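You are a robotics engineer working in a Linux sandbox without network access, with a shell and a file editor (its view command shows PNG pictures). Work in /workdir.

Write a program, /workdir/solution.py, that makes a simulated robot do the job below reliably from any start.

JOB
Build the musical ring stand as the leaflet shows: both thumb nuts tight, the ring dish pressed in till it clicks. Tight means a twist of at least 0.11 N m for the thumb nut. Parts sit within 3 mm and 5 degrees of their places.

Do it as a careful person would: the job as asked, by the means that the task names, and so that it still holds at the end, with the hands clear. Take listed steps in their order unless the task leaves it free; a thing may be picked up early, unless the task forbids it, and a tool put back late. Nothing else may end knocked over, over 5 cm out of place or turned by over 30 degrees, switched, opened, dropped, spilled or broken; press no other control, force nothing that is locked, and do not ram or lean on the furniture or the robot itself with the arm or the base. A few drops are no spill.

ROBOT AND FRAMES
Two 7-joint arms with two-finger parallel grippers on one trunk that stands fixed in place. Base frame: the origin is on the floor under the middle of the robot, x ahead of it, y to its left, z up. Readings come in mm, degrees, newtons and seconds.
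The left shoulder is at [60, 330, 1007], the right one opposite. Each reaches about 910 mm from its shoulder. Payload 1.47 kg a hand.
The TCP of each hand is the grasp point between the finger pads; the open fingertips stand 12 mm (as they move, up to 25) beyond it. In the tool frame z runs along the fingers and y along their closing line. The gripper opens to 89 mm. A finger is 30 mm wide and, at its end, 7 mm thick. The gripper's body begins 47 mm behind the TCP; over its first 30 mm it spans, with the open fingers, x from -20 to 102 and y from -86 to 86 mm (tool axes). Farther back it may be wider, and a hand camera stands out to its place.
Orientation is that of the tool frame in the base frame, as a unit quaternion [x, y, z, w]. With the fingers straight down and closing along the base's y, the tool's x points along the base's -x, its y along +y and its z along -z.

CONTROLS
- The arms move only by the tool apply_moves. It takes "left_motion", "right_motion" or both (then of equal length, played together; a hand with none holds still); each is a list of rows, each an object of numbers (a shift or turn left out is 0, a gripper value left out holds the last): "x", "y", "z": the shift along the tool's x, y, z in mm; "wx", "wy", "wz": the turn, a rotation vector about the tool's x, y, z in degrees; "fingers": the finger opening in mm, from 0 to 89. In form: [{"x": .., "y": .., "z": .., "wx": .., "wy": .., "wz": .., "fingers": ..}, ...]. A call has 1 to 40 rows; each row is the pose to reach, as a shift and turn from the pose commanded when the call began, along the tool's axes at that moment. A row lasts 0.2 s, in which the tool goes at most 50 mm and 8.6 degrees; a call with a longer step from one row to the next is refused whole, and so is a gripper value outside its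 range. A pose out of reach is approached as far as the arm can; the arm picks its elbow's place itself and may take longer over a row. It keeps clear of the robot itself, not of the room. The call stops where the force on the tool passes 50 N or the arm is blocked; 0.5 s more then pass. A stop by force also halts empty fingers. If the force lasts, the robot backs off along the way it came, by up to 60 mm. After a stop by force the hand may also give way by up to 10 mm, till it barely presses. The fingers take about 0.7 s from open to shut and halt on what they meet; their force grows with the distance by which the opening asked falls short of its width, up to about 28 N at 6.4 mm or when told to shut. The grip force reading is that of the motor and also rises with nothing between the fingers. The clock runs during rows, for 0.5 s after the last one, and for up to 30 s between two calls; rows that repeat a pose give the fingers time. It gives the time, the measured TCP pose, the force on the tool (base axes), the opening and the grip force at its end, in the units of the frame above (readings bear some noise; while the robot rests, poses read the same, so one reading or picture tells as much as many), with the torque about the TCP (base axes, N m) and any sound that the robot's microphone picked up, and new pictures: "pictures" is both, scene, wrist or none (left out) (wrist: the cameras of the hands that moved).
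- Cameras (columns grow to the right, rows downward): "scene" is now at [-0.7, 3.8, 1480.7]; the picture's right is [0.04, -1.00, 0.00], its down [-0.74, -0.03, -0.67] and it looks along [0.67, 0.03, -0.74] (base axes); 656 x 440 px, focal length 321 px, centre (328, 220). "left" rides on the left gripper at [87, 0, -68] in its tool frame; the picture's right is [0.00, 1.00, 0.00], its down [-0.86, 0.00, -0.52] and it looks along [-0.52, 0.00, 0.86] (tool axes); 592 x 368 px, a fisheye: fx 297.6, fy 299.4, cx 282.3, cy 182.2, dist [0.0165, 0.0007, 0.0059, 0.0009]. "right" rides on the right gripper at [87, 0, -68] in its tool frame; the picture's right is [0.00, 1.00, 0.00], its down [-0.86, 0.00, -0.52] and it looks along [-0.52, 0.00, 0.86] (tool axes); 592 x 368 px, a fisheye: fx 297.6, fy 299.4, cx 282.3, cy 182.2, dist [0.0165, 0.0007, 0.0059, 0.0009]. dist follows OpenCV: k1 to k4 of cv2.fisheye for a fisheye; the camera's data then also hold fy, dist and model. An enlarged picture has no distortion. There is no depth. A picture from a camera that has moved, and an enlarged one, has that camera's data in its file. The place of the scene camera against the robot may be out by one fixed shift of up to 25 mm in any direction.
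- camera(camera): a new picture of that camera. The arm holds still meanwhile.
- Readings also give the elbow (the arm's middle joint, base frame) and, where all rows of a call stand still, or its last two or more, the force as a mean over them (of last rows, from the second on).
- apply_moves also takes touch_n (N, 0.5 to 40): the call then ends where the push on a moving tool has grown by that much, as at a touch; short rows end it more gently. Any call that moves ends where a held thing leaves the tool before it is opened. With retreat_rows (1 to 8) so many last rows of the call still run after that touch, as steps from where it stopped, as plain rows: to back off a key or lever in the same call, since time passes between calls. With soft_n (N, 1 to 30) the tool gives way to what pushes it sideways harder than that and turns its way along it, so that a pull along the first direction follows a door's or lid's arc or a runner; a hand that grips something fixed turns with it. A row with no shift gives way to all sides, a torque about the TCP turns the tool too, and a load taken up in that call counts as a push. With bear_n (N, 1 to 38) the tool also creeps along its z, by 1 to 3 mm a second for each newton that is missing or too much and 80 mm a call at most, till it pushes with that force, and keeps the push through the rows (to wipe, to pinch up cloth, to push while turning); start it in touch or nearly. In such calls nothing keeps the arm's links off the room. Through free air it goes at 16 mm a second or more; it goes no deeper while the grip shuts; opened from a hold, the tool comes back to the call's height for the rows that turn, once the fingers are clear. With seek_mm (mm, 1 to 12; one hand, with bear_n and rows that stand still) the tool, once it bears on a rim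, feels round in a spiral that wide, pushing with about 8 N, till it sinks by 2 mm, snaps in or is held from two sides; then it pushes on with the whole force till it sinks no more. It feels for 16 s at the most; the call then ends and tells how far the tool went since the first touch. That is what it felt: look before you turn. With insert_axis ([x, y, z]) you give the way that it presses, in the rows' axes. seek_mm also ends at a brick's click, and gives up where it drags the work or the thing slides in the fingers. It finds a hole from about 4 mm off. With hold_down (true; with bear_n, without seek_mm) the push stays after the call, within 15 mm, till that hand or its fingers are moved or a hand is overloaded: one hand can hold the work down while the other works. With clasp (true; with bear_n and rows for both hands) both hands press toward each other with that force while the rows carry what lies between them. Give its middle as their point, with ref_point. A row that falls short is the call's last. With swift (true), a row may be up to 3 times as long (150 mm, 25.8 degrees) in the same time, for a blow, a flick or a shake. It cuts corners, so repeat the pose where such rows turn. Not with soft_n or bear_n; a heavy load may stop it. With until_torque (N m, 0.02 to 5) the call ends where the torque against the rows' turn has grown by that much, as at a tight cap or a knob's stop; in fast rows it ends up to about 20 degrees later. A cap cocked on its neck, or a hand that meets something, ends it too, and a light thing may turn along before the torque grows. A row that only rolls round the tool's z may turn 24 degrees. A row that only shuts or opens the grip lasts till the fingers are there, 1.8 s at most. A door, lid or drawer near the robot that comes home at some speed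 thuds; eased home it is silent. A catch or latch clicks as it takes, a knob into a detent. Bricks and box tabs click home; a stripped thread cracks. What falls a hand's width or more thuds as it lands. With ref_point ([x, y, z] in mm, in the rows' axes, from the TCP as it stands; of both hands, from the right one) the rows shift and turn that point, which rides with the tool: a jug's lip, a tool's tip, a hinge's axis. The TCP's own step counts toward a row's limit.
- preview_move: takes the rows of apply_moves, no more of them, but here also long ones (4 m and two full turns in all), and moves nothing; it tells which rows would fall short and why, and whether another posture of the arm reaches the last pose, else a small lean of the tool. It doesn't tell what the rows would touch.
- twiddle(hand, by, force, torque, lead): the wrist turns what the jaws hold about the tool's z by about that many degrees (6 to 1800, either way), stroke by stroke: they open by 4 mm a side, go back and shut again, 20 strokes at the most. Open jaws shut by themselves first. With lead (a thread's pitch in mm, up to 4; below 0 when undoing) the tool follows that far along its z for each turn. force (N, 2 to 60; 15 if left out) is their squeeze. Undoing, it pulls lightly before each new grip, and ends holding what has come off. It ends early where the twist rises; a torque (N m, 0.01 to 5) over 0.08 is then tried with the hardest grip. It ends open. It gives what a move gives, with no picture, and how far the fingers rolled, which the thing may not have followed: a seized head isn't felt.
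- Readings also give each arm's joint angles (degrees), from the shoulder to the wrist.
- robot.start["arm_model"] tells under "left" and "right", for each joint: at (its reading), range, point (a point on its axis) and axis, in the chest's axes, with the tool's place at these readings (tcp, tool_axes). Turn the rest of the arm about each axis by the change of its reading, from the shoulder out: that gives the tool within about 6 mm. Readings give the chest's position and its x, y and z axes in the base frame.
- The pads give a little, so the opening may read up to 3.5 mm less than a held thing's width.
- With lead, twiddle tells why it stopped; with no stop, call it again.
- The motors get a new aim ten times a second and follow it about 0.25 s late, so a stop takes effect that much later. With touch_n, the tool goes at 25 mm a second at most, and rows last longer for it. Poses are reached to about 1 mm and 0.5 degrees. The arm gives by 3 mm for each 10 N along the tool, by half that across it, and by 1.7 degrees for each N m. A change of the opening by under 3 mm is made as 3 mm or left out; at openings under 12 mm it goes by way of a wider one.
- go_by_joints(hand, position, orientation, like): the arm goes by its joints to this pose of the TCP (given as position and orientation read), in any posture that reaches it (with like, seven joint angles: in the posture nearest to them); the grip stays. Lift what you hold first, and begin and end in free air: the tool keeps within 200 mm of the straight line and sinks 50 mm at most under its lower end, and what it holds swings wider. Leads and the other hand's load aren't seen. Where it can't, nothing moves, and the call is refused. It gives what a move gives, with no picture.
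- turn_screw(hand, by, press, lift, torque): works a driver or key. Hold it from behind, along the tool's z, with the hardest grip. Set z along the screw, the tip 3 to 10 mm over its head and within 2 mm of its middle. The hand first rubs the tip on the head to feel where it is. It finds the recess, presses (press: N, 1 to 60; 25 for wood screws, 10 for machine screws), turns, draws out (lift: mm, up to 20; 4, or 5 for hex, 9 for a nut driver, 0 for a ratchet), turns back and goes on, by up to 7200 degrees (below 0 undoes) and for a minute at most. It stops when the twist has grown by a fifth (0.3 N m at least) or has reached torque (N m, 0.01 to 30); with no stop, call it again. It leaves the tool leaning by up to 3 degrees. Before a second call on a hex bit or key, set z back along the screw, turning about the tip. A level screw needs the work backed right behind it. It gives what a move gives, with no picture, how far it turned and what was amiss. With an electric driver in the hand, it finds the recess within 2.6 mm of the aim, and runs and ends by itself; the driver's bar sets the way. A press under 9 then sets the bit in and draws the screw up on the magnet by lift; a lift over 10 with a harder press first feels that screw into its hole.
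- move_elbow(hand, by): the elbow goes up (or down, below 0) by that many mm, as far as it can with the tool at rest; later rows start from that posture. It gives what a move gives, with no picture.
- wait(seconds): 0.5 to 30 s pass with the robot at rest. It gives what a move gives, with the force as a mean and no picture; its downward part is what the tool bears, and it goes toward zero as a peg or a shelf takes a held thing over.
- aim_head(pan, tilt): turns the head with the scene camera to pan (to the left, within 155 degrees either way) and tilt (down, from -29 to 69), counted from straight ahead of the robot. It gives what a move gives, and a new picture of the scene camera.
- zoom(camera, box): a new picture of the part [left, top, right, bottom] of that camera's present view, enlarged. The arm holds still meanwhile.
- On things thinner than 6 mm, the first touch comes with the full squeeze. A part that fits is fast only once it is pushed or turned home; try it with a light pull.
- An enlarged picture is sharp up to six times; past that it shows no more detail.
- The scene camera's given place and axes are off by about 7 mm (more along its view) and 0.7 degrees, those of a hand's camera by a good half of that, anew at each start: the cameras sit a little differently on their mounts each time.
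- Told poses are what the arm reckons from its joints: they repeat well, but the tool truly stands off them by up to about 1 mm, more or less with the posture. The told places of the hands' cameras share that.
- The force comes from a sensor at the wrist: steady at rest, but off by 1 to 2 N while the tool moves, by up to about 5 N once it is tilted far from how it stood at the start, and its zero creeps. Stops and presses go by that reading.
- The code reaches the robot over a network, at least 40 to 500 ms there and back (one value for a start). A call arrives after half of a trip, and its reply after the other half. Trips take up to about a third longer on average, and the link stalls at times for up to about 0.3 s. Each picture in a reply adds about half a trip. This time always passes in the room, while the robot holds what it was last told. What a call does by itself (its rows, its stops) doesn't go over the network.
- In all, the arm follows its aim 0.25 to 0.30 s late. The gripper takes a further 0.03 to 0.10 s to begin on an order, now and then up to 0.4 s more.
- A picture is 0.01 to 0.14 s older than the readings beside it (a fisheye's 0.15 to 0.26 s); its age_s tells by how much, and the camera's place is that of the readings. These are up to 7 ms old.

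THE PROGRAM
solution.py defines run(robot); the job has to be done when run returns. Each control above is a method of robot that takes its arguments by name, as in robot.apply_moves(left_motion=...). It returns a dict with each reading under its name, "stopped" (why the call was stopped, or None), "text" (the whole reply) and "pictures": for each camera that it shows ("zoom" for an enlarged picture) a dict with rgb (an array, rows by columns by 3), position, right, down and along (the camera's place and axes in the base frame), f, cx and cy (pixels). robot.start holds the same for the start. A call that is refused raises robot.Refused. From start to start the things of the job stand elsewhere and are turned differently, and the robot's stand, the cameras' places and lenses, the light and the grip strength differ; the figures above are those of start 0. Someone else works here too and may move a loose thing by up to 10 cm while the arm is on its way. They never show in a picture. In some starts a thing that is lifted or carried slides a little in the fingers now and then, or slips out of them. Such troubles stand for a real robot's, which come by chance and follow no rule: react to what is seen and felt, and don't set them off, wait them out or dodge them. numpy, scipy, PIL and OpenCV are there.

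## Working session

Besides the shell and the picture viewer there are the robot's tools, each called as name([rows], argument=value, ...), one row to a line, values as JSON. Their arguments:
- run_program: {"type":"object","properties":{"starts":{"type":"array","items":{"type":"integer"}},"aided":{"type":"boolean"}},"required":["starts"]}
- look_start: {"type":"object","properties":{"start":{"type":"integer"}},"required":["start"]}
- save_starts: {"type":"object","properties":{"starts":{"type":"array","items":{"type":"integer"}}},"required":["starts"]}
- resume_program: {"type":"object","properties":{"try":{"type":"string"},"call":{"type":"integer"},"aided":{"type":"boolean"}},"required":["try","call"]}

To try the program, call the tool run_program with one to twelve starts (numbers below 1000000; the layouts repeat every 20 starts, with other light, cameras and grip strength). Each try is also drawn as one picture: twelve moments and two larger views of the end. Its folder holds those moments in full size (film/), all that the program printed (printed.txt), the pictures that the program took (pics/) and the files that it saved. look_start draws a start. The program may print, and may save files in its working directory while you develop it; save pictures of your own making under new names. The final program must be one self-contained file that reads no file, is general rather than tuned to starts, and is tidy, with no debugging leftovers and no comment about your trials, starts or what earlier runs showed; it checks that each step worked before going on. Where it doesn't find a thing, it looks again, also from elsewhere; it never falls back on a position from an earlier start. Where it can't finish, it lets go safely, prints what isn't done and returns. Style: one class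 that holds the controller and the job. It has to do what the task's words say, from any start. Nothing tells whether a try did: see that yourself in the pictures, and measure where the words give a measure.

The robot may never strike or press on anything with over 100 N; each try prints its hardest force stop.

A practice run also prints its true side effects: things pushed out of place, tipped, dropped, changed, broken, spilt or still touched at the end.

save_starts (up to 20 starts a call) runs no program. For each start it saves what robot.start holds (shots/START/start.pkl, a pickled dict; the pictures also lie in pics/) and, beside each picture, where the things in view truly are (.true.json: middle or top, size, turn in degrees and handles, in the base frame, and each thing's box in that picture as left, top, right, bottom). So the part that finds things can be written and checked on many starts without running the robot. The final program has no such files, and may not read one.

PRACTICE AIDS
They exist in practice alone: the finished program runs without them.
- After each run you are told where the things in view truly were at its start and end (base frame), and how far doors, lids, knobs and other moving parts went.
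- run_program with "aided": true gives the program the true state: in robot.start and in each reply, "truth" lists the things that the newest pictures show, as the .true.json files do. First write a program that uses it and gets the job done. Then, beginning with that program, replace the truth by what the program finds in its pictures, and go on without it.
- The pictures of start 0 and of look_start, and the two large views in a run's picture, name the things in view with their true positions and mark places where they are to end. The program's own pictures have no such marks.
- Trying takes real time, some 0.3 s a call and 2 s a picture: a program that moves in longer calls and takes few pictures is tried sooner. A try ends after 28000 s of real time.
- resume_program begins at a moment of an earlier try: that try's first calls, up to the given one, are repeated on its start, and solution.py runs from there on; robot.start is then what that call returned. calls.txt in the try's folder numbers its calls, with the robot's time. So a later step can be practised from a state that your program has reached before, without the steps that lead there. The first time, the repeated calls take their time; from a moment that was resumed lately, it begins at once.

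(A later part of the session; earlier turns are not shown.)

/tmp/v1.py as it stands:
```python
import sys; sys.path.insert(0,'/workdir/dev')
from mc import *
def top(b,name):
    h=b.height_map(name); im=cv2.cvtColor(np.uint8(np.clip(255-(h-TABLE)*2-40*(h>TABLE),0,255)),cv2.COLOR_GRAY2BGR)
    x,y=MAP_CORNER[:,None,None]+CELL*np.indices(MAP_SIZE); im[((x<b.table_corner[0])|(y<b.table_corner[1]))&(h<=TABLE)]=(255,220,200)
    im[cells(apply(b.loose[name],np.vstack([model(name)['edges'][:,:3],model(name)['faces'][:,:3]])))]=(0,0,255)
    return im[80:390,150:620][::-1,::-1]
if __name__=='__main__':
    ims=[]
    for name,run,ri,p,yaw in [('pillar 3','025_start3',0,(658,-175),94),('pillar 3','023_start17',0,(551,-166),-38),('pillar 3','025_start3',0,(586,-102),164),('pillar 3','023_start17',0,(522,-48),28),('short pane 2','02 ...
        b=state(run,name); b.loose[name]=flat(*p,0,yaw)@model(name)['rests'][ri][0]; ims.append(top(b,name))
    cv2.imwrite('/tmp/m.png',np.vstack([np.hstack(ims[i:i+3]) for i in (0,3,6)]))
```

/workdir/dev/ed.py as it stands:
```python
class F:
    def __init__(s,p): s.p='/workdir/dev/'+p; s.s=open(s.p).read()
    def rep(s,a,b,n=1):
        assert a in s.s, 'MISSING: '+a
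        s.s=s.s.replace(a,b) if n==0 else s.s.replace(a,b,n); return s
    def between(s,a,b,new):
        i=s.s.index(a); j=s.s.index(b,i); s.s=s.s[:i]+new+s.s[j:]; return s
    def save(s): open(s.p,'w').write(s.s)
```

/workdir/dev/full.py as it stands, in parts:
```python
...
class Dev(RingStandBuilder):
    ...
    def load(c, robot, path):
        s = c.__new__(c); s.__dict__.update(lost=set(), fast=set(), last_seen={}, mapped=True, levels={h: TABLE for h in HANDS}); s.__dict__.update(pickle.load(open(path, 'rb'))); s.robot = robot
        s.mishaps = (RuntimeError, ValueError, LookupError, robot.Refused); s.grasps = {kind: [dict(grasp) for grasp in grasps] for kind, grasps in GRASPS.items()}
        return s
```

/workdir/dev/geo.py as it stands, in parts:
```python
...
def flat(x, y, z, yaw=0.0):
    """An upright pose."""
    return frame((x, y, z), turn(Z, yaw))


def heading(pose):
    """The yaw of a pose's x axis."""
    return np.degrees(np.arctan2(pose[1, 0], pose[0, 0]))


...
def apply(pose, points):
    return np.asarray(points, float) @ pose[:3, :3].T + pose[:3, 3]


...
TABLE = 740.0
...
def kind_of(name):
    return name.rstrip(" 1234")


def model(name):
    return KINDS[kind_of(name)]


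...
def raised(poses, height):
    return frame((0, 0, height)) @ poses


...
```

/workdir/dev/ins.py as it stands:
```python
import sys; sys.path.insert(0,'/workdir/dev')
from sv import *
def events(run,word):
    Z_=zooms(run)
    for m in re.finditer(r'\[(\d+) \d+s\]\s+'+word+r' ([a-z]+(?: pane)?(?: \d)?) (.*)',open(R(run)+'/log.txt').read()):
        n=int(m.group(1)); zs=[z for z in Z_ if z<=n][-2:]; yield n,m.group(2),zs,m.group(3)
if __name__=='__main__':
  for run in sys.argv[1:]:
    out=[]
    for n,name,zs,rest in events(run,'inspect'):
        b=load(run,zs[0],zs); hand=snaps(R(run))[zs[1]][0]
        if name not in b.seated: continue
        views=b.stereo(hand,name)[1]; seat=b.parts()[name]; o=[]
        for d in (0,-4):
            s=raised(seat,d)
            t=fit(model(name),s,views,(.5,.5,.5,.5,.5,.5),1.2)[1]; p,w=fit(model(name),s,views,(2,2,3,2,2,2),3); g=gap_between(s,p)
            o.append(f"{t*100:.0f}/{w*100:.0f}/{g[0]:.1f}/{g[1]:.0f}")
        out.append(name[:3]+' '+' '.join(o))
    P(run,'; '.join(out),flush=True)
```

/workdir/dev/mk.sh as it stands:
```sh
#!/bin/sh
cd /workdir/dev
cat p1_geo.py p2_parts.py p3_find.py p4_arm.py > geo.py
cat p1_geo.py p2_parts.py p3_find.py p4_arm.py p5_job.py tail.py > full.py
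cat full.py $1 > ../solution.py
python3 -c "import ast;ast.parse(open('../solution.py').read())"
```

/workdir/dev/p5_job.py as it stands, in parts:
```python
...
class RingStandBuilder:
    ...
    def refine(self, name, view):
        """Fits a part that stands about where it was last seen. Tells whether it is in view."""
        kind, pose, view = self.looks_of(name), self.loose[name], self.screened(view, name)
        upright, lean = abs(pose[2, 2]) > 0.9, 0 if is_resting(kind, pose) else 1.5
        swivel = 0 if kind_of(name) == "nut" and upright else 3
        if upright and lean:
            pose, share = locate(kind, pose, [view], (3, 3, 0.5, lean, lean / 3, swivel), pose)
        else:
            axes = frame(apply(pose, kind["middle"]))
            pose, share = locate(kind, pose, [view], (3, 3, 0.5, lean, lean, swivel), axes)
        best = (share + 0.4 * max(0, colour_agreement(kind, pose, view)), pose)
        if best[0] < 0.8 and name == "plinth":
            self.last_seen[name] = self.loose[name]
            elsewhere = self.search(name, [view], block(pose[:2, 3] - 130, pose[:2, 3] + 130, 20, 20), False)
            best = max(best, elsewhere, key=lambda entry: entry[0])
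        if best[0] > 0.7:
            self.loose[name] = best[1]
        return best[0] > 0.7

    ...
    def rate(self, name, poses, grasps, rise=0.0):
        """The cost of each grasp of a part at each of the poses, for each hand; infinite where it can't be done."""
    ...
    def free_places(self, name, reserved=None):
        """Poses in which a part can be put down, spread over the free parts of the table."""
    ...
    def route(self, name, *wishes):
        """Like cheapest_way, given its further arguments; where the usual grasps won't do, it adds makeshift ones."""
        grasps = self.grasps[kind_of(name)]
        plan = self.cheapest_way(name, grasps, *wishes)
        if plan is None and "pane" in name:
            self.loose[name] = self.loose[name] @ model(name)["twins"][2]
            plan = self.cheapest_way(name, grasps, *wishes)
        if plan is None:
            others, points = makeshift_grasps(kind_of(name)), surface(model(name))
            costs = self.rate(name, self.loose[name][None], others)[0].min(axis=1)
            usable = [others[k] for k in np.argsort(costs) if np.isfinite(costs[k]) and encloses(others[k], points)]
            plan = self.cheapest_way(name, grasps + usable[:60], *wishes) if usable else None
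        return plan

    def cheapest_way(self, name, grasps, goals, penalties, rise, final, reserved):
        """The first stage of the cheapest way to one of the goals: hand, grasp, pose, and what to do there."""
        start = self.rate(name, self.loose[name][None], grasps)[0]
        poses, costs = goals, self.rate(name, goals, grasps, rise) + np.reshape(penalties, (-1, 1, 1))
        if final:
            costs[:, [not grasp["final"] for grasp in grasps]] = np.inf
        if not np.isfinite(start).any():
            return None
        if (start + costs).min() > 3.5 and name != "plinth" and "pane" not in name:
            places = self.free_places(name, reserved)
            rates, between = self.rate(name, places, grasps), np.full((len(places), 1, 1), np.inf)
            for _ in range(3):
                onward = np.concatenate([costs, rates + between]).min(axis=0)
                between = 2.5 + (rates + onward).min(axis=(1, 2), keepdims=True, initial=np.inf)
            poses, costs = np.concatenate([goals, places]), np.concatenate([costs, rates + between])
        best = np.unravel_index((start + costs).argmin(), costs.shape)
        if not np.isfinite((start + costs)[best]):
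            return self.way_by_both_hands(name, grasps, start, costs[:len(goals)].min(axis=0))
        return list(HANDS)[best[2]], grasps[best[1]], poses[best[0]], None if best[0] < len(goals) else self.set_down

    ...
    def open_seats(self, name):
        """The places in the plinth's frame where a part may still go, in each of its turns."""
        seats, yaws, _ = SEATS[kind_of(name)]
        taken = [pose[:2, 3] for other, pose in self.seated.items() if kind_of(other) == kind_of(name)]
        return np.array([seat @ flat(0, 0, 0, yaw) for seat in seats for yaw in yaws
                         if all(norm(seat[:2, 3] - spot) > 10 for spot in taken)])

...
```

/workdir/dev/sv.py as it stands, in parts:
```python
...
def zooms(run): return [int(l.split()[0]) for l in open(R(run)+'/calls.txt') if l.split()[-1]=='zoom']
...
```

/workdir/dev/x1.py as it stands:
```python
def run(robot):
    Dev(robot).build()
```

```bash
cd /workdir/runs/042_start152; grep -n "" log.txt | sed -n 1,100p | cut -c1-175
```

```text
1:[9 13s] cal left 0.72 [ 1.23 -1.19  8.06  0.45  0.39 -0.42]
2:[16 18s] cal right 0.74 [ 1.8  -4.25  6.57  0.21  0.32  0.31]
3:[27 46s] === saved survey
4:[27 46s] survey 25s [] [ 414. -264.] {'plinth': [573.0, 118.0], 'cover': [728.0, 384.0], 'pane holder': [510.0, 425.0], 'pillar holder': [711.0, -87.0], 'movement': [756.0, 
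5:[27 46s] route nut 2 left pick [ 542.  -20.  769. -130.  -18.] place [666. 248. 771. -90.  60.] w 21.1 None 11.1s
6:[32 92s]   look nut 2 True 0.66 [4.56 1.6 ]
7:[36 98s]   grip 21.2 28.2 [0.2, -0.2, -0.2] [ 0.31  0.2  -0.93]
8:[39 105s]   gauge nut 2 1 share 0.93 mono inhand [-5.24 -0.    5.93 -0.17  7.78 -0.29]
9:[42 109s]   lower -2.2 [0.1, -0.6, -0.4]
10:[46 113s]   look nut 2 True 0.74 [3.29 0.  ]
11:[46 113s] route plinth left pick [573. 118. 781.  80.   0.] place [544.   6. 779.   5.   0.] w 79 None 0.5s
12:[53 131s]   grip 78.3 28.2 [0.5, 0.2, -0.1] [-0.25  0.12 -0.87]
13:[56 137s]   gauge plinth 1 share 0.89 mono inhand [-0.57  0.    0.43 -0.04  0.47  0.36]
14:[59 142s]   lower -0.9 [0.0, -0.6, -0.5]
15:[63 145s]   look plinth True 0.85 [1.74 0.04]
16:[63 145s] route movement left pick [ 764.  138.  770. -155.  -15.] place [577. 162. 771. -60. -15.] w 46.5 set_down 1.9s
17:[66 157s]   look movement True 0.65 [1.99 0.07]
18:[70 163s]   grip 48.1 27.2 [0.3, -0.6, 0.0] [ 0.68 -0.53 -0.2 ]
19:[73 170s]   gauge movement 1 share 0.62 mono inhand [-1.47 -0.04  0.97 -0.28  0.63 -0.06]
20:[76 174s]   lower -1.1 [0.7, -0.4, 0.1]
21:[80 178s]   look movement True 0.78 [1.72 0.18]
22:[80 178s] route movement left pick [579. 158. 768. -60.   0.] place [578. 159. 768. -60.   0.] w 46.5 set_down 2.2s
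23:[82 183s]   look movement True 0.75 [0.76 0.1 ]
24:[86 190s]   grip 48.1 27.3 [0.2, -0.8, 0.0] [0.96 0.87 0.09]
25:[89 193s]   gauge movement 1 share 0.66 mono inhand [-1.24 -0.03  0.14 -0.1   0.88  0.06]
26:[92 198s]   lower -1.5 [0.6, -0.3, -0.2]
27:[96 202s]   look movement True 0.72 [1.87 0.1 ]
28:[96 202s] route movement left pick [580. 159. 768. -60.   0.] place [578. 159. 768. -60.   0.] w 46.5 set_down 1.8s
29:[98 206s]   look movement True 0.73 [0.82 0.02]
30:[102 213s]   grip 48.1 27.4 [0.8, -0.4, 0.2] [ 0.92  0.23 -0.56]
31:[105 217s]   gauge movement 1 share 0.65 mono inhand [-1.46 -0.07  0.79  0.    0.82  0.21]
32:[108 221s]   lower -1.6 [0.3, -0.3, -0.4]
33:[112 225s]   look movement True 0.73 [1.73 0.51]
34:[112 225s] route movement left pick [579. 159. 767. -59.   0.] place [578. 159. 768. -60.   0.] w 46.5 set_down 1.9s
35:[114 229s]   look movement True 0.78 [0.7  0.01]
36:[118 236s]   grip 48.1 27.7 [0.4, -0.7, -0.5] [ 0.68  0.32 -0.27]
37:[121 240s]   gauge movement 1 share 0.64 mono inhand [-1.15 -0.01  0.73  0.07  0.56  0.39]
38:[124 244s]   lower -1.5 [0.4, -0.6, 0.9]
39:[128 248s]   look movement True 0.70 [2.28 0.22]
40:[128 248s] route movement left pick [579. 158. 768. -60.   0.] place [578. 159. 768. -60.   0.] w 46.5 set_down 1.6s
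41:[130 252s]   look movement True 0.74 [0.68 0.01]
42:[134 259s]   grip 48.1 27.6 [0.4, -0.2, -0.4] [ 0.64 -0.63 -0.26]
43:[137 262s]   gauge movement 1 share 0.65 mono inhand [-1.07 -0.09  0.81  0.02  0.54  0.65]
44:[140 267s]   lower -1.9 [0.1, -0.4, 0.1]
45:[144 271s]   look movement True 0.70 [2.27 0.56]
46:[144 271s] route movement left pick [579. 158. 768. -59.   0.] place [578. 159. 768. -60.   0.] w 46.5 set_down 2.2s
47:[146 276s]   look movement True 0.75 [0.81 0.  ]
48:[150 282s]   grip 48.1 27.7 [0.1, -0.3, 0.0] [ 0.46  0.75 -0.71]
49:[153 286s]   gauge movement 1 share 0.68 mono inhand [-0.75 -0.08  1.15 -0.07  0.61  0.18]
50:[156 290s]   lower -1.6 [-0.1, -0.2, 0.3]
51:[160 294s]   look movement True 0.72 [1.29 0.39]
52:[160 294s] route movement left pick [578. 159. 768. -60.   0.] place [578. 159. 768. -60.   0.] w 46.5 set_down 1.8s
53:[162 299s]   look movement True 0.77 [0.63 0.03]
54:[166 305s]   grip 48.1 27.7 [0.3, -0.5, -0.1] [ 0.49  0.16 -0.69]
55:[169 309s]   gauge movement 1 share 0.63 mono inhand [-1.13 -0.08  0.77  0.15  0.59  0.17]
56:[172 314s]   lower -1.5 [0.3, -0.4, 0.1]
57:[176 317s]   look movement True 0.71 [2.02 0.3 ]
58:[176 317s] route movement left pick [579. 158. 768. -60.   0.] place [578. 159. 768. -60.   0.] w 46.5 set_down 1.8s
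59:[178 322s]   look movement True 0.72 [0.65 0.02]
60:[182 328s]   grip 48.1 27.8 [0.7, -0.7, -0.1] [ 0.73  0.78 -0.02]
61:[185 332s]   gauge movement 1 share 0.66 mono inhand [-0.94 -0.02  0.46 -0.04  0.7   0.04]
62:[188 337s]   lower -1.3 [0.4, -0.2, -0.2]
63:[192 340s]   look movement True 0.72 [2.08 0.02]
64:[192 340s] route movement left pick [579. 158. 768. -60.   0.] place [578. 159. 768. -60.   0.] w 46.5 set_down 1.8s
65:[194 345s]   look movement True 0.72 [0.85 0.01]
66:[198 351s]   grip 48.1 28.3 [0.4, -0.4, -0.3] [ 0.85  0.32 -0.12]
67:[201 355s]   gauge movement 1 share 0.68 mono inhand [-1.03 -0.04  0.38 -0.03  0.79  0.14]
68:[204 360s]   lower -1.5 [0.3, -0.3, 1.4]
69:[208 364s]   look movement True 0.74 [1.83 0.04]
70:Trouble: found no way to handle the movement.
71:[220 388s] survey 4s [] [ 414. -264.] {'cover': [728.0, 384.0], 'pane holder': [510.0, 425.0], 'pillar holder': [711.0, -87.0], 'nut 1': [542.0, -192.0], 'dish': [780.0, -1
72:[220 388s] route movement left pick [579. 158. 768. -60.   0.] place [578. 159. 768. -60.   0.] w 46.5 set_down 1.8s
73:[224 406s]   look movement True 0.75 [0.61 0.  ]
74:[228 412s]   grip 48.1 27.8 [0.9, 0.0, -0.2] [ 0.78  0.22 -0.28]
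75:[231 416s]   gauge movement 1 share 0.63 mono inhand [-1.09 -0.03  0.71  0.19  0.94  0.23]
76:[234 420s]   lower -1.7 [0.4, 0.0, -0.2]
77:[238 424s]   look movement True 0.69 [2.09 0.01]
78:[238 424s] route movement left pick [579. 158. 768. -60.   0.] place [578. 159. 768. -60.   0.] w 46.5 set_down 2.0s
79:[240 429s]   look movement True 0.78 [0.73 0.  ]
80:[244 435s]   grip 48.1 28.0 [-0.2, 0.0, 3.3] [ 0.53  0.08 -0.84]
81:[245 437s]   apply_moves left {'stopped': 'stopped in row 4 (left hand): the held thing left the tool; the comman'} F [0.9, -0.2, -0.3] T [0.05, 0.15, -0.03] w 25.2
82:Trouble: the movement slipped out of the fingers.
83:[265 489s] hunt movement [585. 143.] True 1.15 [581. 165. 753.] [0.   0.01 1.  ]  10s
84:[265 489s]   truth []
85:[265 489s] survey 12s [] [ 414. -264.] {'cover': [728.0, 384.0], 'pane holder': [510.0, 425.0], 'pillar holder': [711.0, -87.0], 'nut 1': [542.0, -192.0], 'dish': [780.0, -
86:[265 489s] route movement left pick [582. 155. 765.  30.   0.] place [545.   6. 785.  95.   0.] w 42 None 0.5s
87:[267 503s]   look movement True 0.76 [1.22 0.03]
88:[271 509s]   grip 42.0 28.1 [0.7, -0.2, 0.1] [-0.5   0.66 -0.58]
89:[275 515s]   gauge movement 2 share 0.63 plinth 0.81 [-1.52  2.72 -1.47  0.09] inhand [ 0.21 -0.03  0.02 -0.15  0.43  0.5 ]
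90:[278 519s]   gauge movement 2 share 0.61 plinth 0.79 [-1.37  2.67 -1.38  0.08] inhand [-0.06  0.02  0.05 -0.16 -0.04 -0.15]
91:[281 525s]   lower 0.7 [-0.5, 0.2, 3.0]
92:[286 529s]   inspect movement 0.74 [-0.01 -0.28  0.14 -0.33 -0.33  0.36]
93:[286 529s] === saved movement
94:[286 529s] route nut 1 right pick [ 531. -168.  769.  115.  -18.] place [ 604. -158.  771.   90.   60.] w 21.1 set_down 12.8s
95:[290 557s]   look nut 1 True 0.71 [2.81 2.12]
96:[294 563s]   grip 21.2 27.9 [1.0, 0.2, 0.5] [-0.1   0.26  0.16]
97:[298 571s]   gauge nut 1 1 share 0.86 mono inhand [-4.26 -0.13  3.85  0.18  6.37  0.33]
98:[301 575s]   lower -3.3 [-0.8, 1.9, 0.3]
99:[305 579s]   look nut 1 True 0.75 [1.9 0. ]
100:[305 579s] route nut 1 right pick [ 604. -144.  784.  -60.    0.] place [547. -30. 813. -55.   0.] w 21.1 None 1.1s
```

```bash
cd /tmp; cat > /tmp/a7.py <<'E'
import sys; sys.path.insert(0,'/workdir/dev'); sys.path.insert(0,'/tmp')
from ins import *
from v1 import top
run='042_start152'; name='movement'
for z in [z for z in zooms(run) if 60<z<270]:
    b=load(run,z)
    if name in b.loose:
        p=b.loose[name]; g=b.grasps[name]; c=b.rate(name,p[None],g)[0].min(axis=1)
        P(z,p[:3,3],p[2,:2],round(heading(p)),np.isfinite(c[:14]).sum(),np.isfinite(c[14:]).sum())
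b=load(run,98); cv2.imwrite('/tmp/m.png',cv2.resize(top(b,name),None,fx=2,fy=2,interpolation=cv2.INTER_NEAREST))
E
python3 /tmp/a7.py; grep -n "def is_resting" -A8 /workdir/dev/p*.py;  grep -n "def righted" -A12 /workdir/dev/p*.py
```

```text
63 [756.21 133.77 739.35] [0. 0.] -65 0 3
66 [756.21 133.77 739.35] [0. 0.] -65 0 3
80 [581.04 154.21 740.  ] [0. 0.] 30 14 12
82 [581.68 152.92 739.04] [0. 0.] 30 0 12
96 [581.04 154.21 740.  ] [0. 0.] 30 14 12
98 [582.52 153.52 739.1 ] [0. 0.] 30 0 12
112 [581.04 154.21 740.  ] [0. 0.] 30 14 12
114 [582.29 153.55 739.  ] [0. 0.] 31 0 12
128 [581.04 154.21 740.  ] [0. 0.] 30 14 12
130 [582.43 152.68 739.05] [0. 0.] 30 0 12
144 [581.04 154.21 740.  ] [0. 0.] 30 14 12
146 [582.5  152.73 739.09] [0. 0.] 31 0 12
160 [581.04 154.21 740.  ] [0. 0.] 30 14 12
162 [581.4  153.39 739.07] [0. 0.] 30 0 12
176 [581.04 154.21 740.  ] [0. 0.] 30 14 12
178 [582.22 152.82 739.12] [0. 0.] 30 0 12
192 [581.04 154.21 740.  ] [0. 0.] 30 14 12
194 [581.98 152.59 739.1 ] [0. 0.] 30 0 12
208 [581.04 154.21 740.  ] [0. 0.] 30 14 12
213 [581.73 152.81 739.05] [0. 0.] 30 0 12
215 [581.73 152.81 739.05] [0. 0.] 30 0 12
218 [581.73 152.81 739.05] [0. 0.] 30 0 12
220 [581.73 152.81 739.05] [0. 0.] 30 0 12
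224 [581.73 152.81 739.05] [0. 0.] 30 0 12
238 [581.04 154.21 740.  ] [0. 0.] 30 14 12
240 [582.11 152.68 739.06] [0. 0.] 30 0 12
267 [581.72 154.72 740.  ] [0. 0.] 30 14 12
/workdir/dev/p3_find.py:226:def is_resting(kind, pose):
/workdir/dev/p3_find.py-227-    """Whether a pose is one of the part's ways of resting on the table."""
/workdir/dev/p3_find.py-228-    return any((np.abs(pose[2] - rest[2]) < (0.001, 0.001, 0.001, 3)).all() for rest, _ in kind["rests"])
/workdir/dev/p3_find.py-229-
/workdir/dev/p3_find.py-230-
/workdir/dev/p3_find.py-231-def table_edge(views, axis, positions, span):
/workdir/dev/p3_find.py-232-    """The first position (along x or y) where a straight edge runs over the whole span of the other axis."""
/workdir/dev/p3_find.py-233-    along = np.linspace(*span, 80)
/workdir/dev/p3_find.py-234-    layers = [(cv2.dilate(outlines(view)[1 - axis], np.ones((3, 3))), unexplained(view, 3)) for view in views]
/workdir/dev/p3_find.py:216:def righted(kind, pose):
/workdir/dev/p3_find.py-217-    """The twin of a pose that stands most upright; made exact if it is near a way of resting on the table."""
/workdir/dev/p3_find.py-218-    pose = max(pose @ kind["twins"], key=lambda twin: twin[2, 2] - 0.1 * twin[2, 0])
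/workdir/dev/p3_find.py-219-    for (rest, _), twin in itertools.product(kind["rests"], pose @ kind["twins"]):
/workdir/dev/p3_find.py-220-        change, middle = twin @ inv(rest), apply(twin, kind["middle"])
/workdir/dev/p3_find.py-221-        if change[2, 2] > np.cos(np.radians(4)) and abs(middle[2] - apply(rest, kind["middle"])[2]) < 4:
/workdir/dev/p3_find.py-222-            return flat(*middle[:2], 0, heading(change)) @ rest
/workdir/dev/p3_find.py-223-    return raised(pose, max(0, TABLE - 0.5 - apply(pose, kind["corners"])[:, 2].min()))
/workdir/dev/p3_find.py-224-
/workdir/dev/p3_find.py-225-
/workdir/dev/p3_find.py-226-def is_resting(kind, pose):
/workdir/dev/p3_find.py-227-    """Whether a pose is one of the part's ways of resting on the table."""
/workdir/dev/p3_find.py-228-    return any((np.abs(pose[2] - rest[2]) < (0.001, 0.001, 0.001, 3)).all() for rest, _ in kind["rests"])
```

```bash
cd /workdir/runs/042_start152; grep -n "" log.txt | sed -n 108,160p | cut -c1-215; grep -n -B8 -A6 "dish is not where" ../042_start153/log.txt | cut -c1-200
```

```text
108:[409 752s] route nut 2 left pick [ 666.  235.  784. -120.    0.] place [539.  45. 815.  65.   0.] w 21.1 None 0.7s
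109:[416 778s]   look nut 2 True 0.74 [0.83 0.  ]
110:[420 783s]   grip 0.0 21.5 [0.9, -0.7, 0.2] [ 0.57 -0.12 -0.02]
111:Trouble: the nut 2 did not come between the fingers.
112:[444 840s] hunt nut 2 [650. 248.] True 1.18 [666. 184. 746.] [0.98 0.05 0.2 ]  4s
113:[444 840s]   truth []
114:[444 840s] survey 8s [] [ 414. -264.] {'cover': [728.0, 384.0], 'pane holder': [510.0, 425.0], 'pillar holder': [711.0, -87.0], 'dish': [780.0, -125.0], 'plinth': [543.0, 8.0], 'nut 2': [665.0, 197.0]}
115:[444 840s] route nut 2 left pick [667. 174. 769. -87. -19.] place [680. 178. 767.  -0.  60.] w 21.1 set_down 14.0s
116:[446 861s]   look nut 2 True 0.71 [2.16 0.33]
117:[450 867s]   grip 19.7 28.1 [1.1, -0.5, 0.0] [ 0.55 -0.13 -0.13]
118:[452 873s]   apply_moves left {'stopped': 'stopped in row 16 (left hand): the held thing left the tool; the comma'} F [0.9, -0.3, 0.0] T [0.05, 0.12, -0.04] w 0.0
119:Trouble: the nut 2 slipped out of the fingers.
120:[474 929s] hunt nut 2 [690. 153.] True 1.15 [687. 201. 746.] [-0.76 -0.62  0.2 ]  5s
121:[474 929s]   truth []
122:[474 929s] survey 8s [] [ 414. -264.] {'cover': [728.0, 384.0], 'pane holder': [510.0, 425.0], 'pillar holder': [711.0, -87.0], 'dish': [780.0, -125.0], 'plinth': [543.0, 8.0], 'nut 2': [676.0, 208.0]}
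123:[474 929s] route nut 2 left pick [699. 193. 769. -33.  -8.] place [664. 144. 771. -90.  70.] w 21.1 set_down 17.3s
124:[477 954s]   look nut 2 True 0.69 [2.74 0.18]
125:[481 960s]   grip 19.7 28.0 [1.5, -0.9, 0.2] [ 0.81  0.89 -0.04]
126:[483 964s]   apply_moves left {'stopped': 'stopped in row 8 (left hand): the held thing left the tool; the comman'} F [1.0, -0.5, -0.1] T [0.09, 0.18, -0.06] w 0.0
127:Trouble: the nut 2 slipped out of the fingers.
128:[505 1023s] hunt nut 2 [668. 194.] True 1.16 [617. 153. 746.] [ 0.83 -0.52  0.19]  5s
129:[505 1023s]   truth []
130:[505 1023s] survey 9s [] [ 414. -264.] {'cover': [728.0, 384.0], 'pane holder': [510.0, 425.0], 'pillar holder': [711.0, -87.0], 'dish': [780.0, -125.0], 'plinth': [543.0, 8.0], 'nut 2': [612.0, 165.0]}
131:[505 1023s] route nut 2 left pick [622. 144. 769. -64. -19.] place [680. 178. 767.  -0.  60.] w 21.1 set_down 16.9s
132:[508 1050s]   look nut 2 True 0.71 [2.75 0.77]
133:[512 1056s]   grip 19.7 27.8 [1.2, -0.8, 0.0] [ 0.53  0.07 -0.09]
134:[516 1064s]   gauge nut 2 1 share 0.87 mono inhand [-4.79 -0.05  6.49  0.03 11.56 -0.14]
135:[519 1069s]   lower -1.7 [1.1, -0.9, 0.2]
136:[523 1073s]   look nut 2 True 0.74 [5.06 0.  ]
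137:[523 1073s] route nut 2 left pick [693. 178. 784. -60.   0.] place [539.  45. 815.  65.   0.] w 21.1 None 1.0s
138:[525 1079s]   look nut 2 True 0.73 [0.73 0.  ]
139:[529 1085s]   grip 21.2 28.0 [1.0, -0.4, 0.3] [ 1.16  0.21 -0.34]
140:[531 1089s]   apply_moves left {'stopped': 'stopped in row 12 (left hand): the held thing left the tool; the comma'} F [1.2, -0.6, 0.0] T [0.13, 0.19, -0.02] w 0.0
141:Trouble: the nut 2 slipped out of the fingers.
142:[551 1140s] hunt nut 2 [619. 122.] True 1.21 [648. 139. 750.] [0.01 0.01 1.  ]  4s
143:[551 1140s]   truth []
144:[551 1140s] survey 8s [] [ 414. -264.] {'cover': [728.0, 384.0], 'pane holder': [510.0, 425.0], 'pillar holder': [711.0, -87.0], 'dish': [780.0, -125.0], 'plinth': [543.0, 8.0], 'nut 2': [648.0, 139.0]}
145:[551 1140s] route nut 2 left pick [648. 139. 785.   3.   0.] place [539.  45. 815.  65.   0.] w 21.1 None 1.0s
146:[553 1148s]   look nut 2 True 0.71 [0.79 0.  ]
147:[557 1154s]   grip 21.2 27.5 [1.1, -1.1, 0.4] [ 0.78  0.55 -0.19]
148:[561 1160s]   gauge nut 2 2 share 0.66 plinth 0.73 [-0.92  1.92 -2.41  0.14] inhand [-1.43 -0.15  0.97  0.39 -0.25 -0.22]
149:[564 1164s]   gauge nut 2 2 share 0.64 plinth 0.82 [-1.56  2.06 -1.94  0.13] inhand [ 0.06  0.02 -0.14 -0.24 -0.68 -0.11]
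150:[567 1170s]   lower 0.6 [-2.0, 1.8, 4.9]
151: z30.3 z29.8 z29.3 z28.5 z27.8 z27.3 z26.7 z26.1 z25.3 z25.4 T0.06/F4 T0.05/F4 T0.11/F4 T0.10/F4 T0.08/F4[651 1311s]   inspect nut 2 0.73 [ 0.1   0.25  0.01  0.27 -0.11 -0.9 ]
152:[651 1311s] === saved nut 2
153:[651 1311s] route pillar 1 left pick [711.  20. 832.  90. -15.] place [576.  72. 816.   6. -15.] w 17 None 0.7s
154:[653 1316s]   look pillar 1 True 0.85 [1.55 0.17]
155:[657 1322s]   grip 17.1 28.0 [1.3, -1.0, 0.4] [-0.26  0.45 -0.16]
156:[661 1328s]   gauge pillar 1 2 share 0.70 plinth 0.67 [-2.72  2.4  -1.8   0.14] inhand [-1.95 -0.01  2.57 -0.1   0.09 -0.15]
157:[664 1332s]   gauge pillar 1 2 share 0.73 plinth 0.59 [-2.33  2.29 -2.01  0.15] inhand [-0.06  0.05  0.05  0.01  0.17 -0.27]
158:[667 1338s]   lower 1.3 [-1.1, 0.2, 6.1]
159:[672 1342s]   inspect pillar 1 0.87 [-0.01  0.07  0.79  0.03 -0.08 -0.02]
160:[672 1342s] === saved pillar 1
138-[563 1051s] === saved cover
139-[563 1051s] === saved predish
140-[563 1051s] route dish right pick [ 812. -175.  795.   -5.   19.] place [ 518. -173.  799.  -53.   21.] w 5.5 set_down 12.9s
141-[567 1076s]   look dish True 0.89 [0.52 0.  ]
142-[571 1082s]   grip 6.1 27.1 [-0.7, 0.2, 0.1] [-0.11 -0.29  0.22]
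143-[575 1090s]   gauge dish 1 share 0.64 mono inhand [-5.41 -0.31  8.33 -1.67  0.75 -0.35]
144-[578 1094s]   lower -3.1 [0.8, -0.8, -0.5]
145-[582 1098s]   look dish False 0.10 [0. 0.]
146:Trouble: the dish is not where it was.
147-[602 1148s] hunt dish [ 501. -181.] True 1.08 [ 540. -213.  765.] [0.82 0.5  0.29]  9s
148-[602 1148s]   truth []
149-[602 1148s] survey 12s [] [ 364. -316.] {'pane holder': [502.0, 324.0], 'pillar holder': [635.0, -150.0], 'plinth': [507.0, 43.0], 'dish': [585.0, -156.0]}
150-[602 1148s] === saved predish
151-[602 1148s] route dish right pick [ 529. -227.  792.   52.   -3.] place [508.  25. 869. -87. -75.] w 15.8 None 0.6s
152-[604 1161s]   look dish True 0.65 [0.49 0.77]
```

```bash
cd /workdir/dev; cat > /tmp/e4.py <<'E'
import sys; sys.path.insert(0,'/workdir/dev')
from ed import F
f=F('p3_find.py')
f.rep('''def righted(kind, pose):''','''def over_table(kind, pose):
    """The pose, raised if it would have the part sunk into the table."""
    return raised(pose, max(0, TABLE - 0.5 - apply(pose, kind["corners"])[:, 2].min()))


def righted(kind, pose):''')
f.rep('''            return flat(*middle[:2], 0, heading(change)) @ rest
    return raised(pose, max(0, TABLE - 0.5 - apply(pose, kind["corners"])[:, 2].min()))
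''','''            return flat(*middle[:2], 0, heading(change)) @ rest
    return over_table(kind, pose)
''')
f.save()
f=F('p5_job.py')
f.rep('''            self.loose[name] = best[1]
        return best[0] > 0.7''','''            self.loose[name] = best[1] if name == "plinth" else over_table(kind, best[1])
        return best[0] > 0.7''')
f.rep('''            places = self.free_places(name, reserved)
            rates, between''','''            places = self.free_places(name, reserved)
            places = places[(np.abs(places - self.loose[name]) > (0.1, 0.1, 0.1, 6)).any(axis=(1, 2))]
            rates, between''')
f.save()
E
python3 /tmp/e4.py; sh mk.sh x1.py; cat p3_find.py | sed -n 100,232p
```

```text
    evidence, weights = np.zeros(len(places)), np.full(len(places), 1e-3)
    for view in views:
        signs = edge_maps(view, 1, places.mean(axis=0)).max(axis=0) + 2 * (view["colours"][kind["colour"]] > 0.5)
        blur = kind["size"] / 4 * view["f"] / norm(places.mean(axis=0) - view["camera"][:3, 3])
        pixels = project(view, places)
        weight = look_up(view["clear"], 0, pixels)
        evidence += weight * np.log(look_up(cv2.GaussianBlur(np.float32(signs), (0, 0), blur)[None], 0, pixels) + 0.01)
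        weights += weight
    odds = np.exp(3 * evidence / weights) * np.minimum(weights, 1) ** 3
    middles = chance.choice(places, count, p=odds / odds.sum()) + chance.uniform(-2.5, 2.5, (count, 3))
    rests = np.array([rest for rest, _ in kind["rests"]])[chance.integers(len(kind["rests"]), size=count)]
    leans = chance.choice((0, 15, 120), (count, 1)) * upset
    turns = (Rotation.from_rotvec(np.outer(chance.uniform(0, 360, count), Z), True)
             * Rotation.from_rotvec(chance.normal(size=(count, 3)) * leans, True))
    middles[:, 2] = np.where(leans[:, 0] > 0, middles[:, 2], rests[:, 2] @ np.r_[kind["middle"], 1])
    poses = np.tile(np.eye(4), (count, 1, 1))
    poses[:, :3, :3] = turns.as_matrix() @ rests[:, :3, :3]
    poses[:, :3, 3] = middles - poses[:, :3, :3] @ kind["middle"]
    return poses


def variations(kind, poses, slack, upset, chance):
    """The poses, each shifted a little and turned about one of its points; now and then it is slid or turned far."""
    count, reach = len(poses), norm(kind["corners"] - kind["middle"], axis=1).max()
    pivots = np.where(chance.random((count, 1)) < 0.5, kind["middle"], chance.choice(kind["edges"][:, :3], count))
    pivots = (poses[:, :3, :3] @ pivots[..., None])[..., 0] + poses[:, :3, 3]
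    tipped = upset & (chance.random(count) < 0.7)
    steps = chance.normal(size=(count, 6)) * slack * np.repeat((1, 70 / reach), 3) * (chance.random((count, 6)) < 0.5)
    own_axes = poses[np.arange(count), :3, chance.integers(3, size=count)]
    steps[:, :3] += own_axes * chance.normal(size=(count, 1)) * reach / 6 * (chance.random((count, 1)) < 0.2)
    steps[~tipped, 2:5] = 0
    axes = np.where(tipped[:, None], own_axes, Z)
    far = np.where(chance.random(count) < 0.5, chance.choice((-90, 90, 180), count), chance.normal(size=count) * 30)
    turns = Rotation.from_rotvec(steps[:, 3:] + axes * (far * (chance.random(count) < 0.25))[:, None], True).as_matrix()
    change = np.tile(np.eye(4), (count, 1, 1))
    change[:, :3, :3], change[:, :3, 3] = turns, steps[:, :3] + pivots - (turns @ pivots[..., None])[..., 0]
    return change @ poses


def distinct(kind, poses, size):
    """The poses but for those that are much like an earlier one, going by the part's middle and its spread."""
    spread = np.cov(kind["faces"][:, :3].T)
    turns = poses[:, :3, :3]
    lean = turns @ (kind["faces"][:, :3].mean(axis=0) - kind["middle"])
    marks = np.c_[turns @ kind["middle"] + poses[:, :3, 3], 3 * lean,
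                  (turns @ spread @ turns.transpose(0, 2, 1)).reshape(-1, 9) / np.sqrt(np.trace(spread))]
    apart, kept = distance_matrix(marks, marks) > size, []
    for k in range(len(poses)):
        if apart[k, kept].all():
            kept.append(k)
    return poses[kept]


def candidates(kind, views, places, upset):
    """A few poses of a part, resting or (if it may be upset) any at all, that suit what is new in the views."""
    chance, outline = np.random.default_rng(0), kind["corners"][ConvexHull(kind["corners"]).vertices]

    def judged(poses, slack):
        poses[:, 2, 3] += np.maximum(0, TABLE - 2 - (poses[:, 2, :3] @ outline.T + poses[:, 2, 3:]).min(axis=1))
        batches = np.array_split(poses, len(poses) // 2000 + 1)
        return np.concatenate([appraise(kind, batch, views, slack) for batch in batches])

    slacks = np.geomspace(np.clip(kind["size"] / 12, 2.5, 7), 1.2, 4)
    poses = guesses(kind, views, places, upset, chance, 50000 if upset else 15000)
    scores, rounds = judged(poses, slacks[0]), 5 if upset else 2
    for slack, count in zip(np.repeat(slacks, rounds), np.geomspace(200, 5, 4 * rounds).astype(int)):
        seeds = distinct(kind, poses[np.argsort(-scores)[:1000]], kind["size"] / 6)[:count]
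        trials = variations(kind, np.repeat(seeds, 1000 * rounds // count, axis=0), slack, upset, chance)
        trials = trials.reshape(len(seeds), -1, 4, 4)
        trials[:, 0] = seeds
        scores = judged(trials.reshape(-1, 4, 4), slack).reshape(len(seeds), -1)
        poses, scores = trials[np.arange(len(seeds)), scores.argmax(axis=1)], scores.max(axis=1)
    return list(poses)


def likeness(kind, pose, view, share):
    """How surely a view shows a part at a fitted pose (1 or more is sure), and how much of the part it shows."""
    camera = inv(pose) @ view["camera"]
    sight = camera[:3, 3] - kind["middle"]
    points, _, normals = visible_edges(kind, pose, view)
    whole = visible_edges(kind, np.eye(4), camera_facing(kind, sight / norm(sight)))[0]
    sureness = share + 0.4 * colour_agreement(kind, pose, view)
    if "new colours" in view and len(points):
        beside = project(view, apply(pose, surround(kind, camera, points, normals)))
        sureness -= 0.6 * np.maximum(0, look_up(view["new colours"], kind["colour"], beside)).sum() / (len(beside) + 1)
    return sureness, len(points) / len(whole)


def verify(kind, pose, views, spread):
    """How surely the views together show a part near a pose, and the pose fitted to them."""
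    pose = fit(kind, pose, views, spread, 3, frame(apply(pose, kind["middle"])))[0]
    singles = [(view, *fit(kind, pose, [view], (1, 1, 1, 0, 0, 0), 2)) for view in views]
    sureness, showing = np.transpose([likeness(kind, single, view, share) for view, single, share in singles])
    return sureness @ showing / max(showing.sum(), 0.8), pose


def right_way_round(kind, found, views):
    """Of a find (sureness, pose) and the part turned over in the same place, that which accounts for more edges."""
    bulk = frame(kind["faces"][:, :3].mean(axis=0))
    flips = [found[1] @ bulk @ frame(rotation=turn(axis, 180)) @ inv(bulk) for axis in (X, Y, Z)]
    finds = [found] + [verify(kind, flip, views, (3, 3, 3, 4, 4, 4)) for flip in flips]
    counts = [sum(len(visible_edges(kind, pose, view)[0]) for view in views) for _, pose in finds]
    return finds[np.argmax([sureness + 0.3 * np.log1p(count) for (sureness, _), count in zip(finds, counts)])]


def recognise(kind, views, open_table, places, upset, hints=()):
    """How surely the views show a part at one of the places or near one of the hints, and its pose there."""
    fresh = [novelty(view, open_table) for view in views]
    poses = candidates(kind, fresh, places, upset)
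    views = [{**view, "new colours": new["colours"]} for view, new in zip(views, fresh)]
    spread = (3, 3, 3, 4, 4, 4) if upset else (3, 3, 0.5, 0, 0, 4)
    best = max((verify(kind, pose, views, spread) for pose in poses), key=lambda find: find[0])
    finds = [verify(kind, pose, views, (1.5, 1.5, 2, 1.5, 1.5, 1.5)) for pose in hints]
    return max([right_way_round(kind, best, views) if upset else best, *finds], key=lambda find: find[0])


def over_table(kind, pose):
    """The pose, raised if it would have the part sunk into the table."""
    return raised(pose, max(0, TABLE - 0.5 - apply(pose, kind["corners"])[:, 2].min()))


def righted(kind, pose):
    """The twin of a pose that stands most upright; made exact if it is near a way of resting on the table."""
    pose = max(pose @ kind["twins"], key=lambda twin: twin[2, 2] - 0.1 * twin[2, 0])
    for (rest, _), twin in itertools.product(kind["rests"], pose @ kind["twins"]):
        change, middle = twin @ inv(rest), apply(twin, kind["middle"])
        if change[2, 2] > np.cos(np.radians(4)) and abs(middle[2] - apply(rest, kind["middle"])[2]) < 4:
            return flat(*middle[:2], 0, heading(change)) @ rest
    return over_table(kind, pose)


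def is_resting(kind, pose):
    """Whether a pose is one of the part's ways of resting on the table."""
```

```bash
cd /workdir/dev; cat > /tmp/e5.py <<'E'
import sys; sys.path.insert(0,'/workdir/dev')
from ed import F
f=F('p5_job.py')
f.rep('''best[1] if name == "plinth" else over_table(kind, best[1])''','best[1]')
f.rep('''        grasps = self.grasps[kind_of(name)]
        plan = self.cheapest_way(name, grasps, *wishes)
''','''        grasps, self.loose[name] = self.grasps[kind_of(name)], over_table(model(name), self.loose[name])
        plan = self.cheapest_way(name, grasps, *wishes)
''')
f.save()
E
python3 /tmp/e5.py; sh mk.sh x1.py; cat > /tmp/a8.py <<'E'
import sys; sys.path.insert(0,'/workdir/dev'); sys.path.insert(0,'/tmp')
from ins import *
run='042_start152'; name='movement'
for z in (66,82,98):
    b=load(run,z); p=b.route(name,b.loose['plinth']@b.open_seats(name),0,38,True,None); P(z,p[0],p[1]['width'],p[2][:3,3],p[3])
E
python3 /tmp/a8.py; cd ../runs; for r in 03[1-7]* 042*; do echo -n "$r: "; grep "route" $r/log.txt | grep -v None$ | sed 's/.*route \([a-z]*\( pane\)\?\( [0-9]\)\?\) .*/\1/' | uniq -c | awk '$1>=3{printf "%s ", $0}' | tr -s ' '; echo; done
```

```text
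66 left 42 [544.88   5.59 759.56] None
82 left 42 [544.88   5.59 759.56] None
98 left 42 [544.88   5.59 759.56] None
031_start19:  5 nut 1 3 nut 2 3 pillar 1 6 dish 
031_start20:  3 movement 
031_start23:  3 movement 3 nut 1 3 nut 2 3 long pane 2 3 dish 
031_start36:  4 movement 4 nut 1 4 nut 2 4 dish 
032_start21:  5 long pane 2 6 short pane 1 5 short pane 2 3 dish 
032_start27:  3 long pane 2 4 short pane 2 
032_start29:  3 long pane 1 5 short pane 1 5 short pane 2 
032_start35:  6 long pane 2 8 short pane 1 
033_start21:  3 long pane 2 4 short pane 1 
033_start27:  3 long pane 1 
033_start29:  4 cover 
033_start35:  3 long pane 1 3 dish 
034_start116:  3 nut 1 
034_start117:  4 dish 
034_start118: 
034_start119:  3 nut 1 
034_start120: 
034_start123:  3 long pane 1 
035_start125: 
035_start126:  3 nut 1 
035_start127:  4 nut 1 
035_start128: 
035_start130:  3 nut 2 
035_start140:  3 cover 
036_start126:  3 nut 1 3 nut 2 
037_start141:  3 nut 2 
037_start142: 
037_start144: 
037_start146:  3 nut 2 
037_start149:  3 nut 2 
037_start151:  3 nut 2 
042_start152:  12 movement 6 nut 2 3 dish 
042_start153:  3 nut 2 
042_start154:  3 nut 2 
042_start155:  3 dish 
042_start157:  4 nut 1 
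042_start159: 
```

```bash
cd /workdir/runs; for r in 034_start117 042_start152 042_start155; do echo $r; grep "route dish\|look dish\|Trouble: the dish\|gauge dish 1" $r/log.txt | cut -c1-170; done; for r in 042_start157 037_start146 037_start151; do echo $r; grep "route nut\|Trouble" $r/log.txt | cut -c1-170; done
```

```text
034_start117
[537 984s] route dish right pick [ 719. -394.  797.   16.    9.] place [712.  31. 767.  90.  58.] w 5 set_down 2.5s
[541 999s]   look dish True 0.88 [1.23 0.28]
[549 1013s]   gauge dish 1 share 0.67 mono inhand [ 0.04  0.08  0.62 -0.1  -1.07  0.08]
[556 1021s]   look dish True 0.77 [0.42 1.22]
[556 1021s] route dish left pick [710.  92. 792. -89.  -3.] place [ 550.   37.  869. -108.  -75.] w 15.8 None 0.7s
[561 1041s]   look dish True 0.71 [0.44 0.07]
Trouble: the dish slipped out of the fingers.
[591 1109s] route dish left pick [731. 114. 792. 106.  -3.] place [ 550.   37.  869. -108.  -75.] w 15.8 None 0.5s
[595 1127s]   look dish True 0.68 [0.51 0.39]
Trouble: the dish slipped out of the fingers.
[625 1196s] route dish left pick [775. 229. 791.  47.  12.] place [564.  68. 873.  57. -60.] w 15.8 None 0.5s
[627 1205s]   look dish True 0.76 [1.71 0.21]
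042_start152
[857 1661s] route dish right pick [ 808. -109.  795.   29.   29.] place [666.  93. 795.  90.  29.] w 5 set_down 2.4s
[861 1678s]   look dish True 0.86 [1.17 0.6 ]
[868 1689s]   gauge dish 1 share 0.84 mono inhand [-0.49  0.05 -0.25 -0.01 -0.92  0.02]
[875 1697s]   look dish True 0.86 [6.11 2.7 ]
[875 1697s] route dish left pick [668. 154. 771. -87.  31.] place [570. 181. 791. -60. -18.] w 15.8 set_down 2.3s
[880 1718s]   look dish True 0.81 [1.86 0.17]
[887 1730s]   gauge dish 1 share 0.81 mono inhand [-0.52 -0.01 -0.46 -0.03  1.46 -0.01]
[894 1738s]   look dish True 0.77 [0.22 0.07]
[894 1738s] route dish left pick [567. 185. 792. -60.  -3.] place [ 526.    3.  868. -158.  -75.] w 15.8 None 0.6s
[896 1742s]   look dish True 0.60 [0.97 0.33]
042_start155
[524 918s] route dish left pick [762.   4. 794. -56.  29.] place [644. 245. 795. -90.  29.] w 5 set_down 3.2s
[526 927s]   look dish True 0.83 [2.08 0.06]
[533 938s]   gauge dish 1 share 0.89 mono inhand [-0.46  0.08  0.04  0.04 -0.28 -0.04]
[540 946s]   look dish True 0.84 [6.55 3.27]
[540 946s] route dish left pick [645. 185. 770. -93. -31.] place [684. 111. 791.  60.  18.] w 15.8 set_down 2.8s
[542 953s]   look dish True 0.83 [1.31 0.01]
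[550 969s]   gauge dish 1 share 0.75 mono inhand [-5.27 -0.25  4.45 -0.09 -1.21 -0.  ]
[557 977s]   look dish True 0.71 [3.67 0.15]
[557 977s] route dish left pick [ 689.  118.  792. -120.   -3.] place [ 524.    2.  868. -165.  -75.] w 15.8 None 0.8s
[560 988s]   look dish True 0.72 [2.   0.08]
042_start157
[48 101s] route nut 1 right pick [ 439. -118.  770.   47.  -18.] place [714.  52. 767.  90.  60.] w 21.1 set_down 12.6s
Trouble: the nut 1 did not come between the fingers.
[79 185s] route nut 1 right pick [453. -60. 769.  34. -11.] place [700. -51. 769.  90.   2.] w 21.1 set_down 13.2s
[95 225s] route nut 1 left pick [700. -36. 769.  90. -27.] place [714.  86. 770. -90.  50.] w 21.1 set_down 11.4s
[114 276s] route nut 1 left pick [ 715.   73.  784. -120.    0.] place [595.  48. 815.  27.   0.] w 21.1 None 1.5s
[212 441s] route nut 2 right pick [502. -71. 769.  67. -18.] place [712.  56. 771.  90.  60.] w 21.1 set_down 12.0s
[231 489s] route nut 2 left pick [ 711.   68.  784. -120.    0.] place [520.  53. 814.  -2.   0.] w 21.1 None 0.7s
037_start146
[64 127s] route nut 1 right pick [ 467. -241.  769.  156.  -18.] place [ 698. -132.  771.   90.   60.] w 21.1 set_down 11.2s
[82 171s] route nut 1 right pick [ 698. -122.  784.  120.    0.] place [593.  41. 815. -32.   0.] w 21.1 None 1.1s
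[186 342s] route nut 2 right pick [ 804. -332.  769.   18.   12.] place [698.  10. 769.  90.  12.] w 21.1 set_down 13.1s
[204 388s] route nut 2 left pick [702.  20. 769.  86. -18.] place [674. 144. 771.  -0.  60.] w 21.1 set_down 10.3s
[223 432s] route nut 2 left pick [688. 145. 785.  90.   0.] place [516.  44. 815.  28.   0.] w 21.1 None 0.7s
037_start151
[27 53s] route nut 1 right pick [ 453.  -98.  769. -102.  -27.] place [ 614. -142.  770.   -0.   50.] w 21.1 None 18.7s
[86 194s] route nut 1 right pick [ 629. -141.  785.  -30.    0.] place [543. -31. 813. -62.   0.] w 21.1 None 1.2s
[189 393s] route nut 2 right pick [ 783. -298.  770.  -57.    2.] place [ 578. -155.  769.  -90.    2.] w 21.1 set_down 13.1s
[207 439s] route nut 2 right pick [ 574. -166.  769.  -93.  -27.] place [ 600. -224.  770.   90.   50.] w 21.1 set_down 11.4s
[224 483s] route nut 2 right pick [ 601. -209.  784.  120.    0.] place [543.  44. 814.  27.   0.] w 21.1 None 0.7s
```

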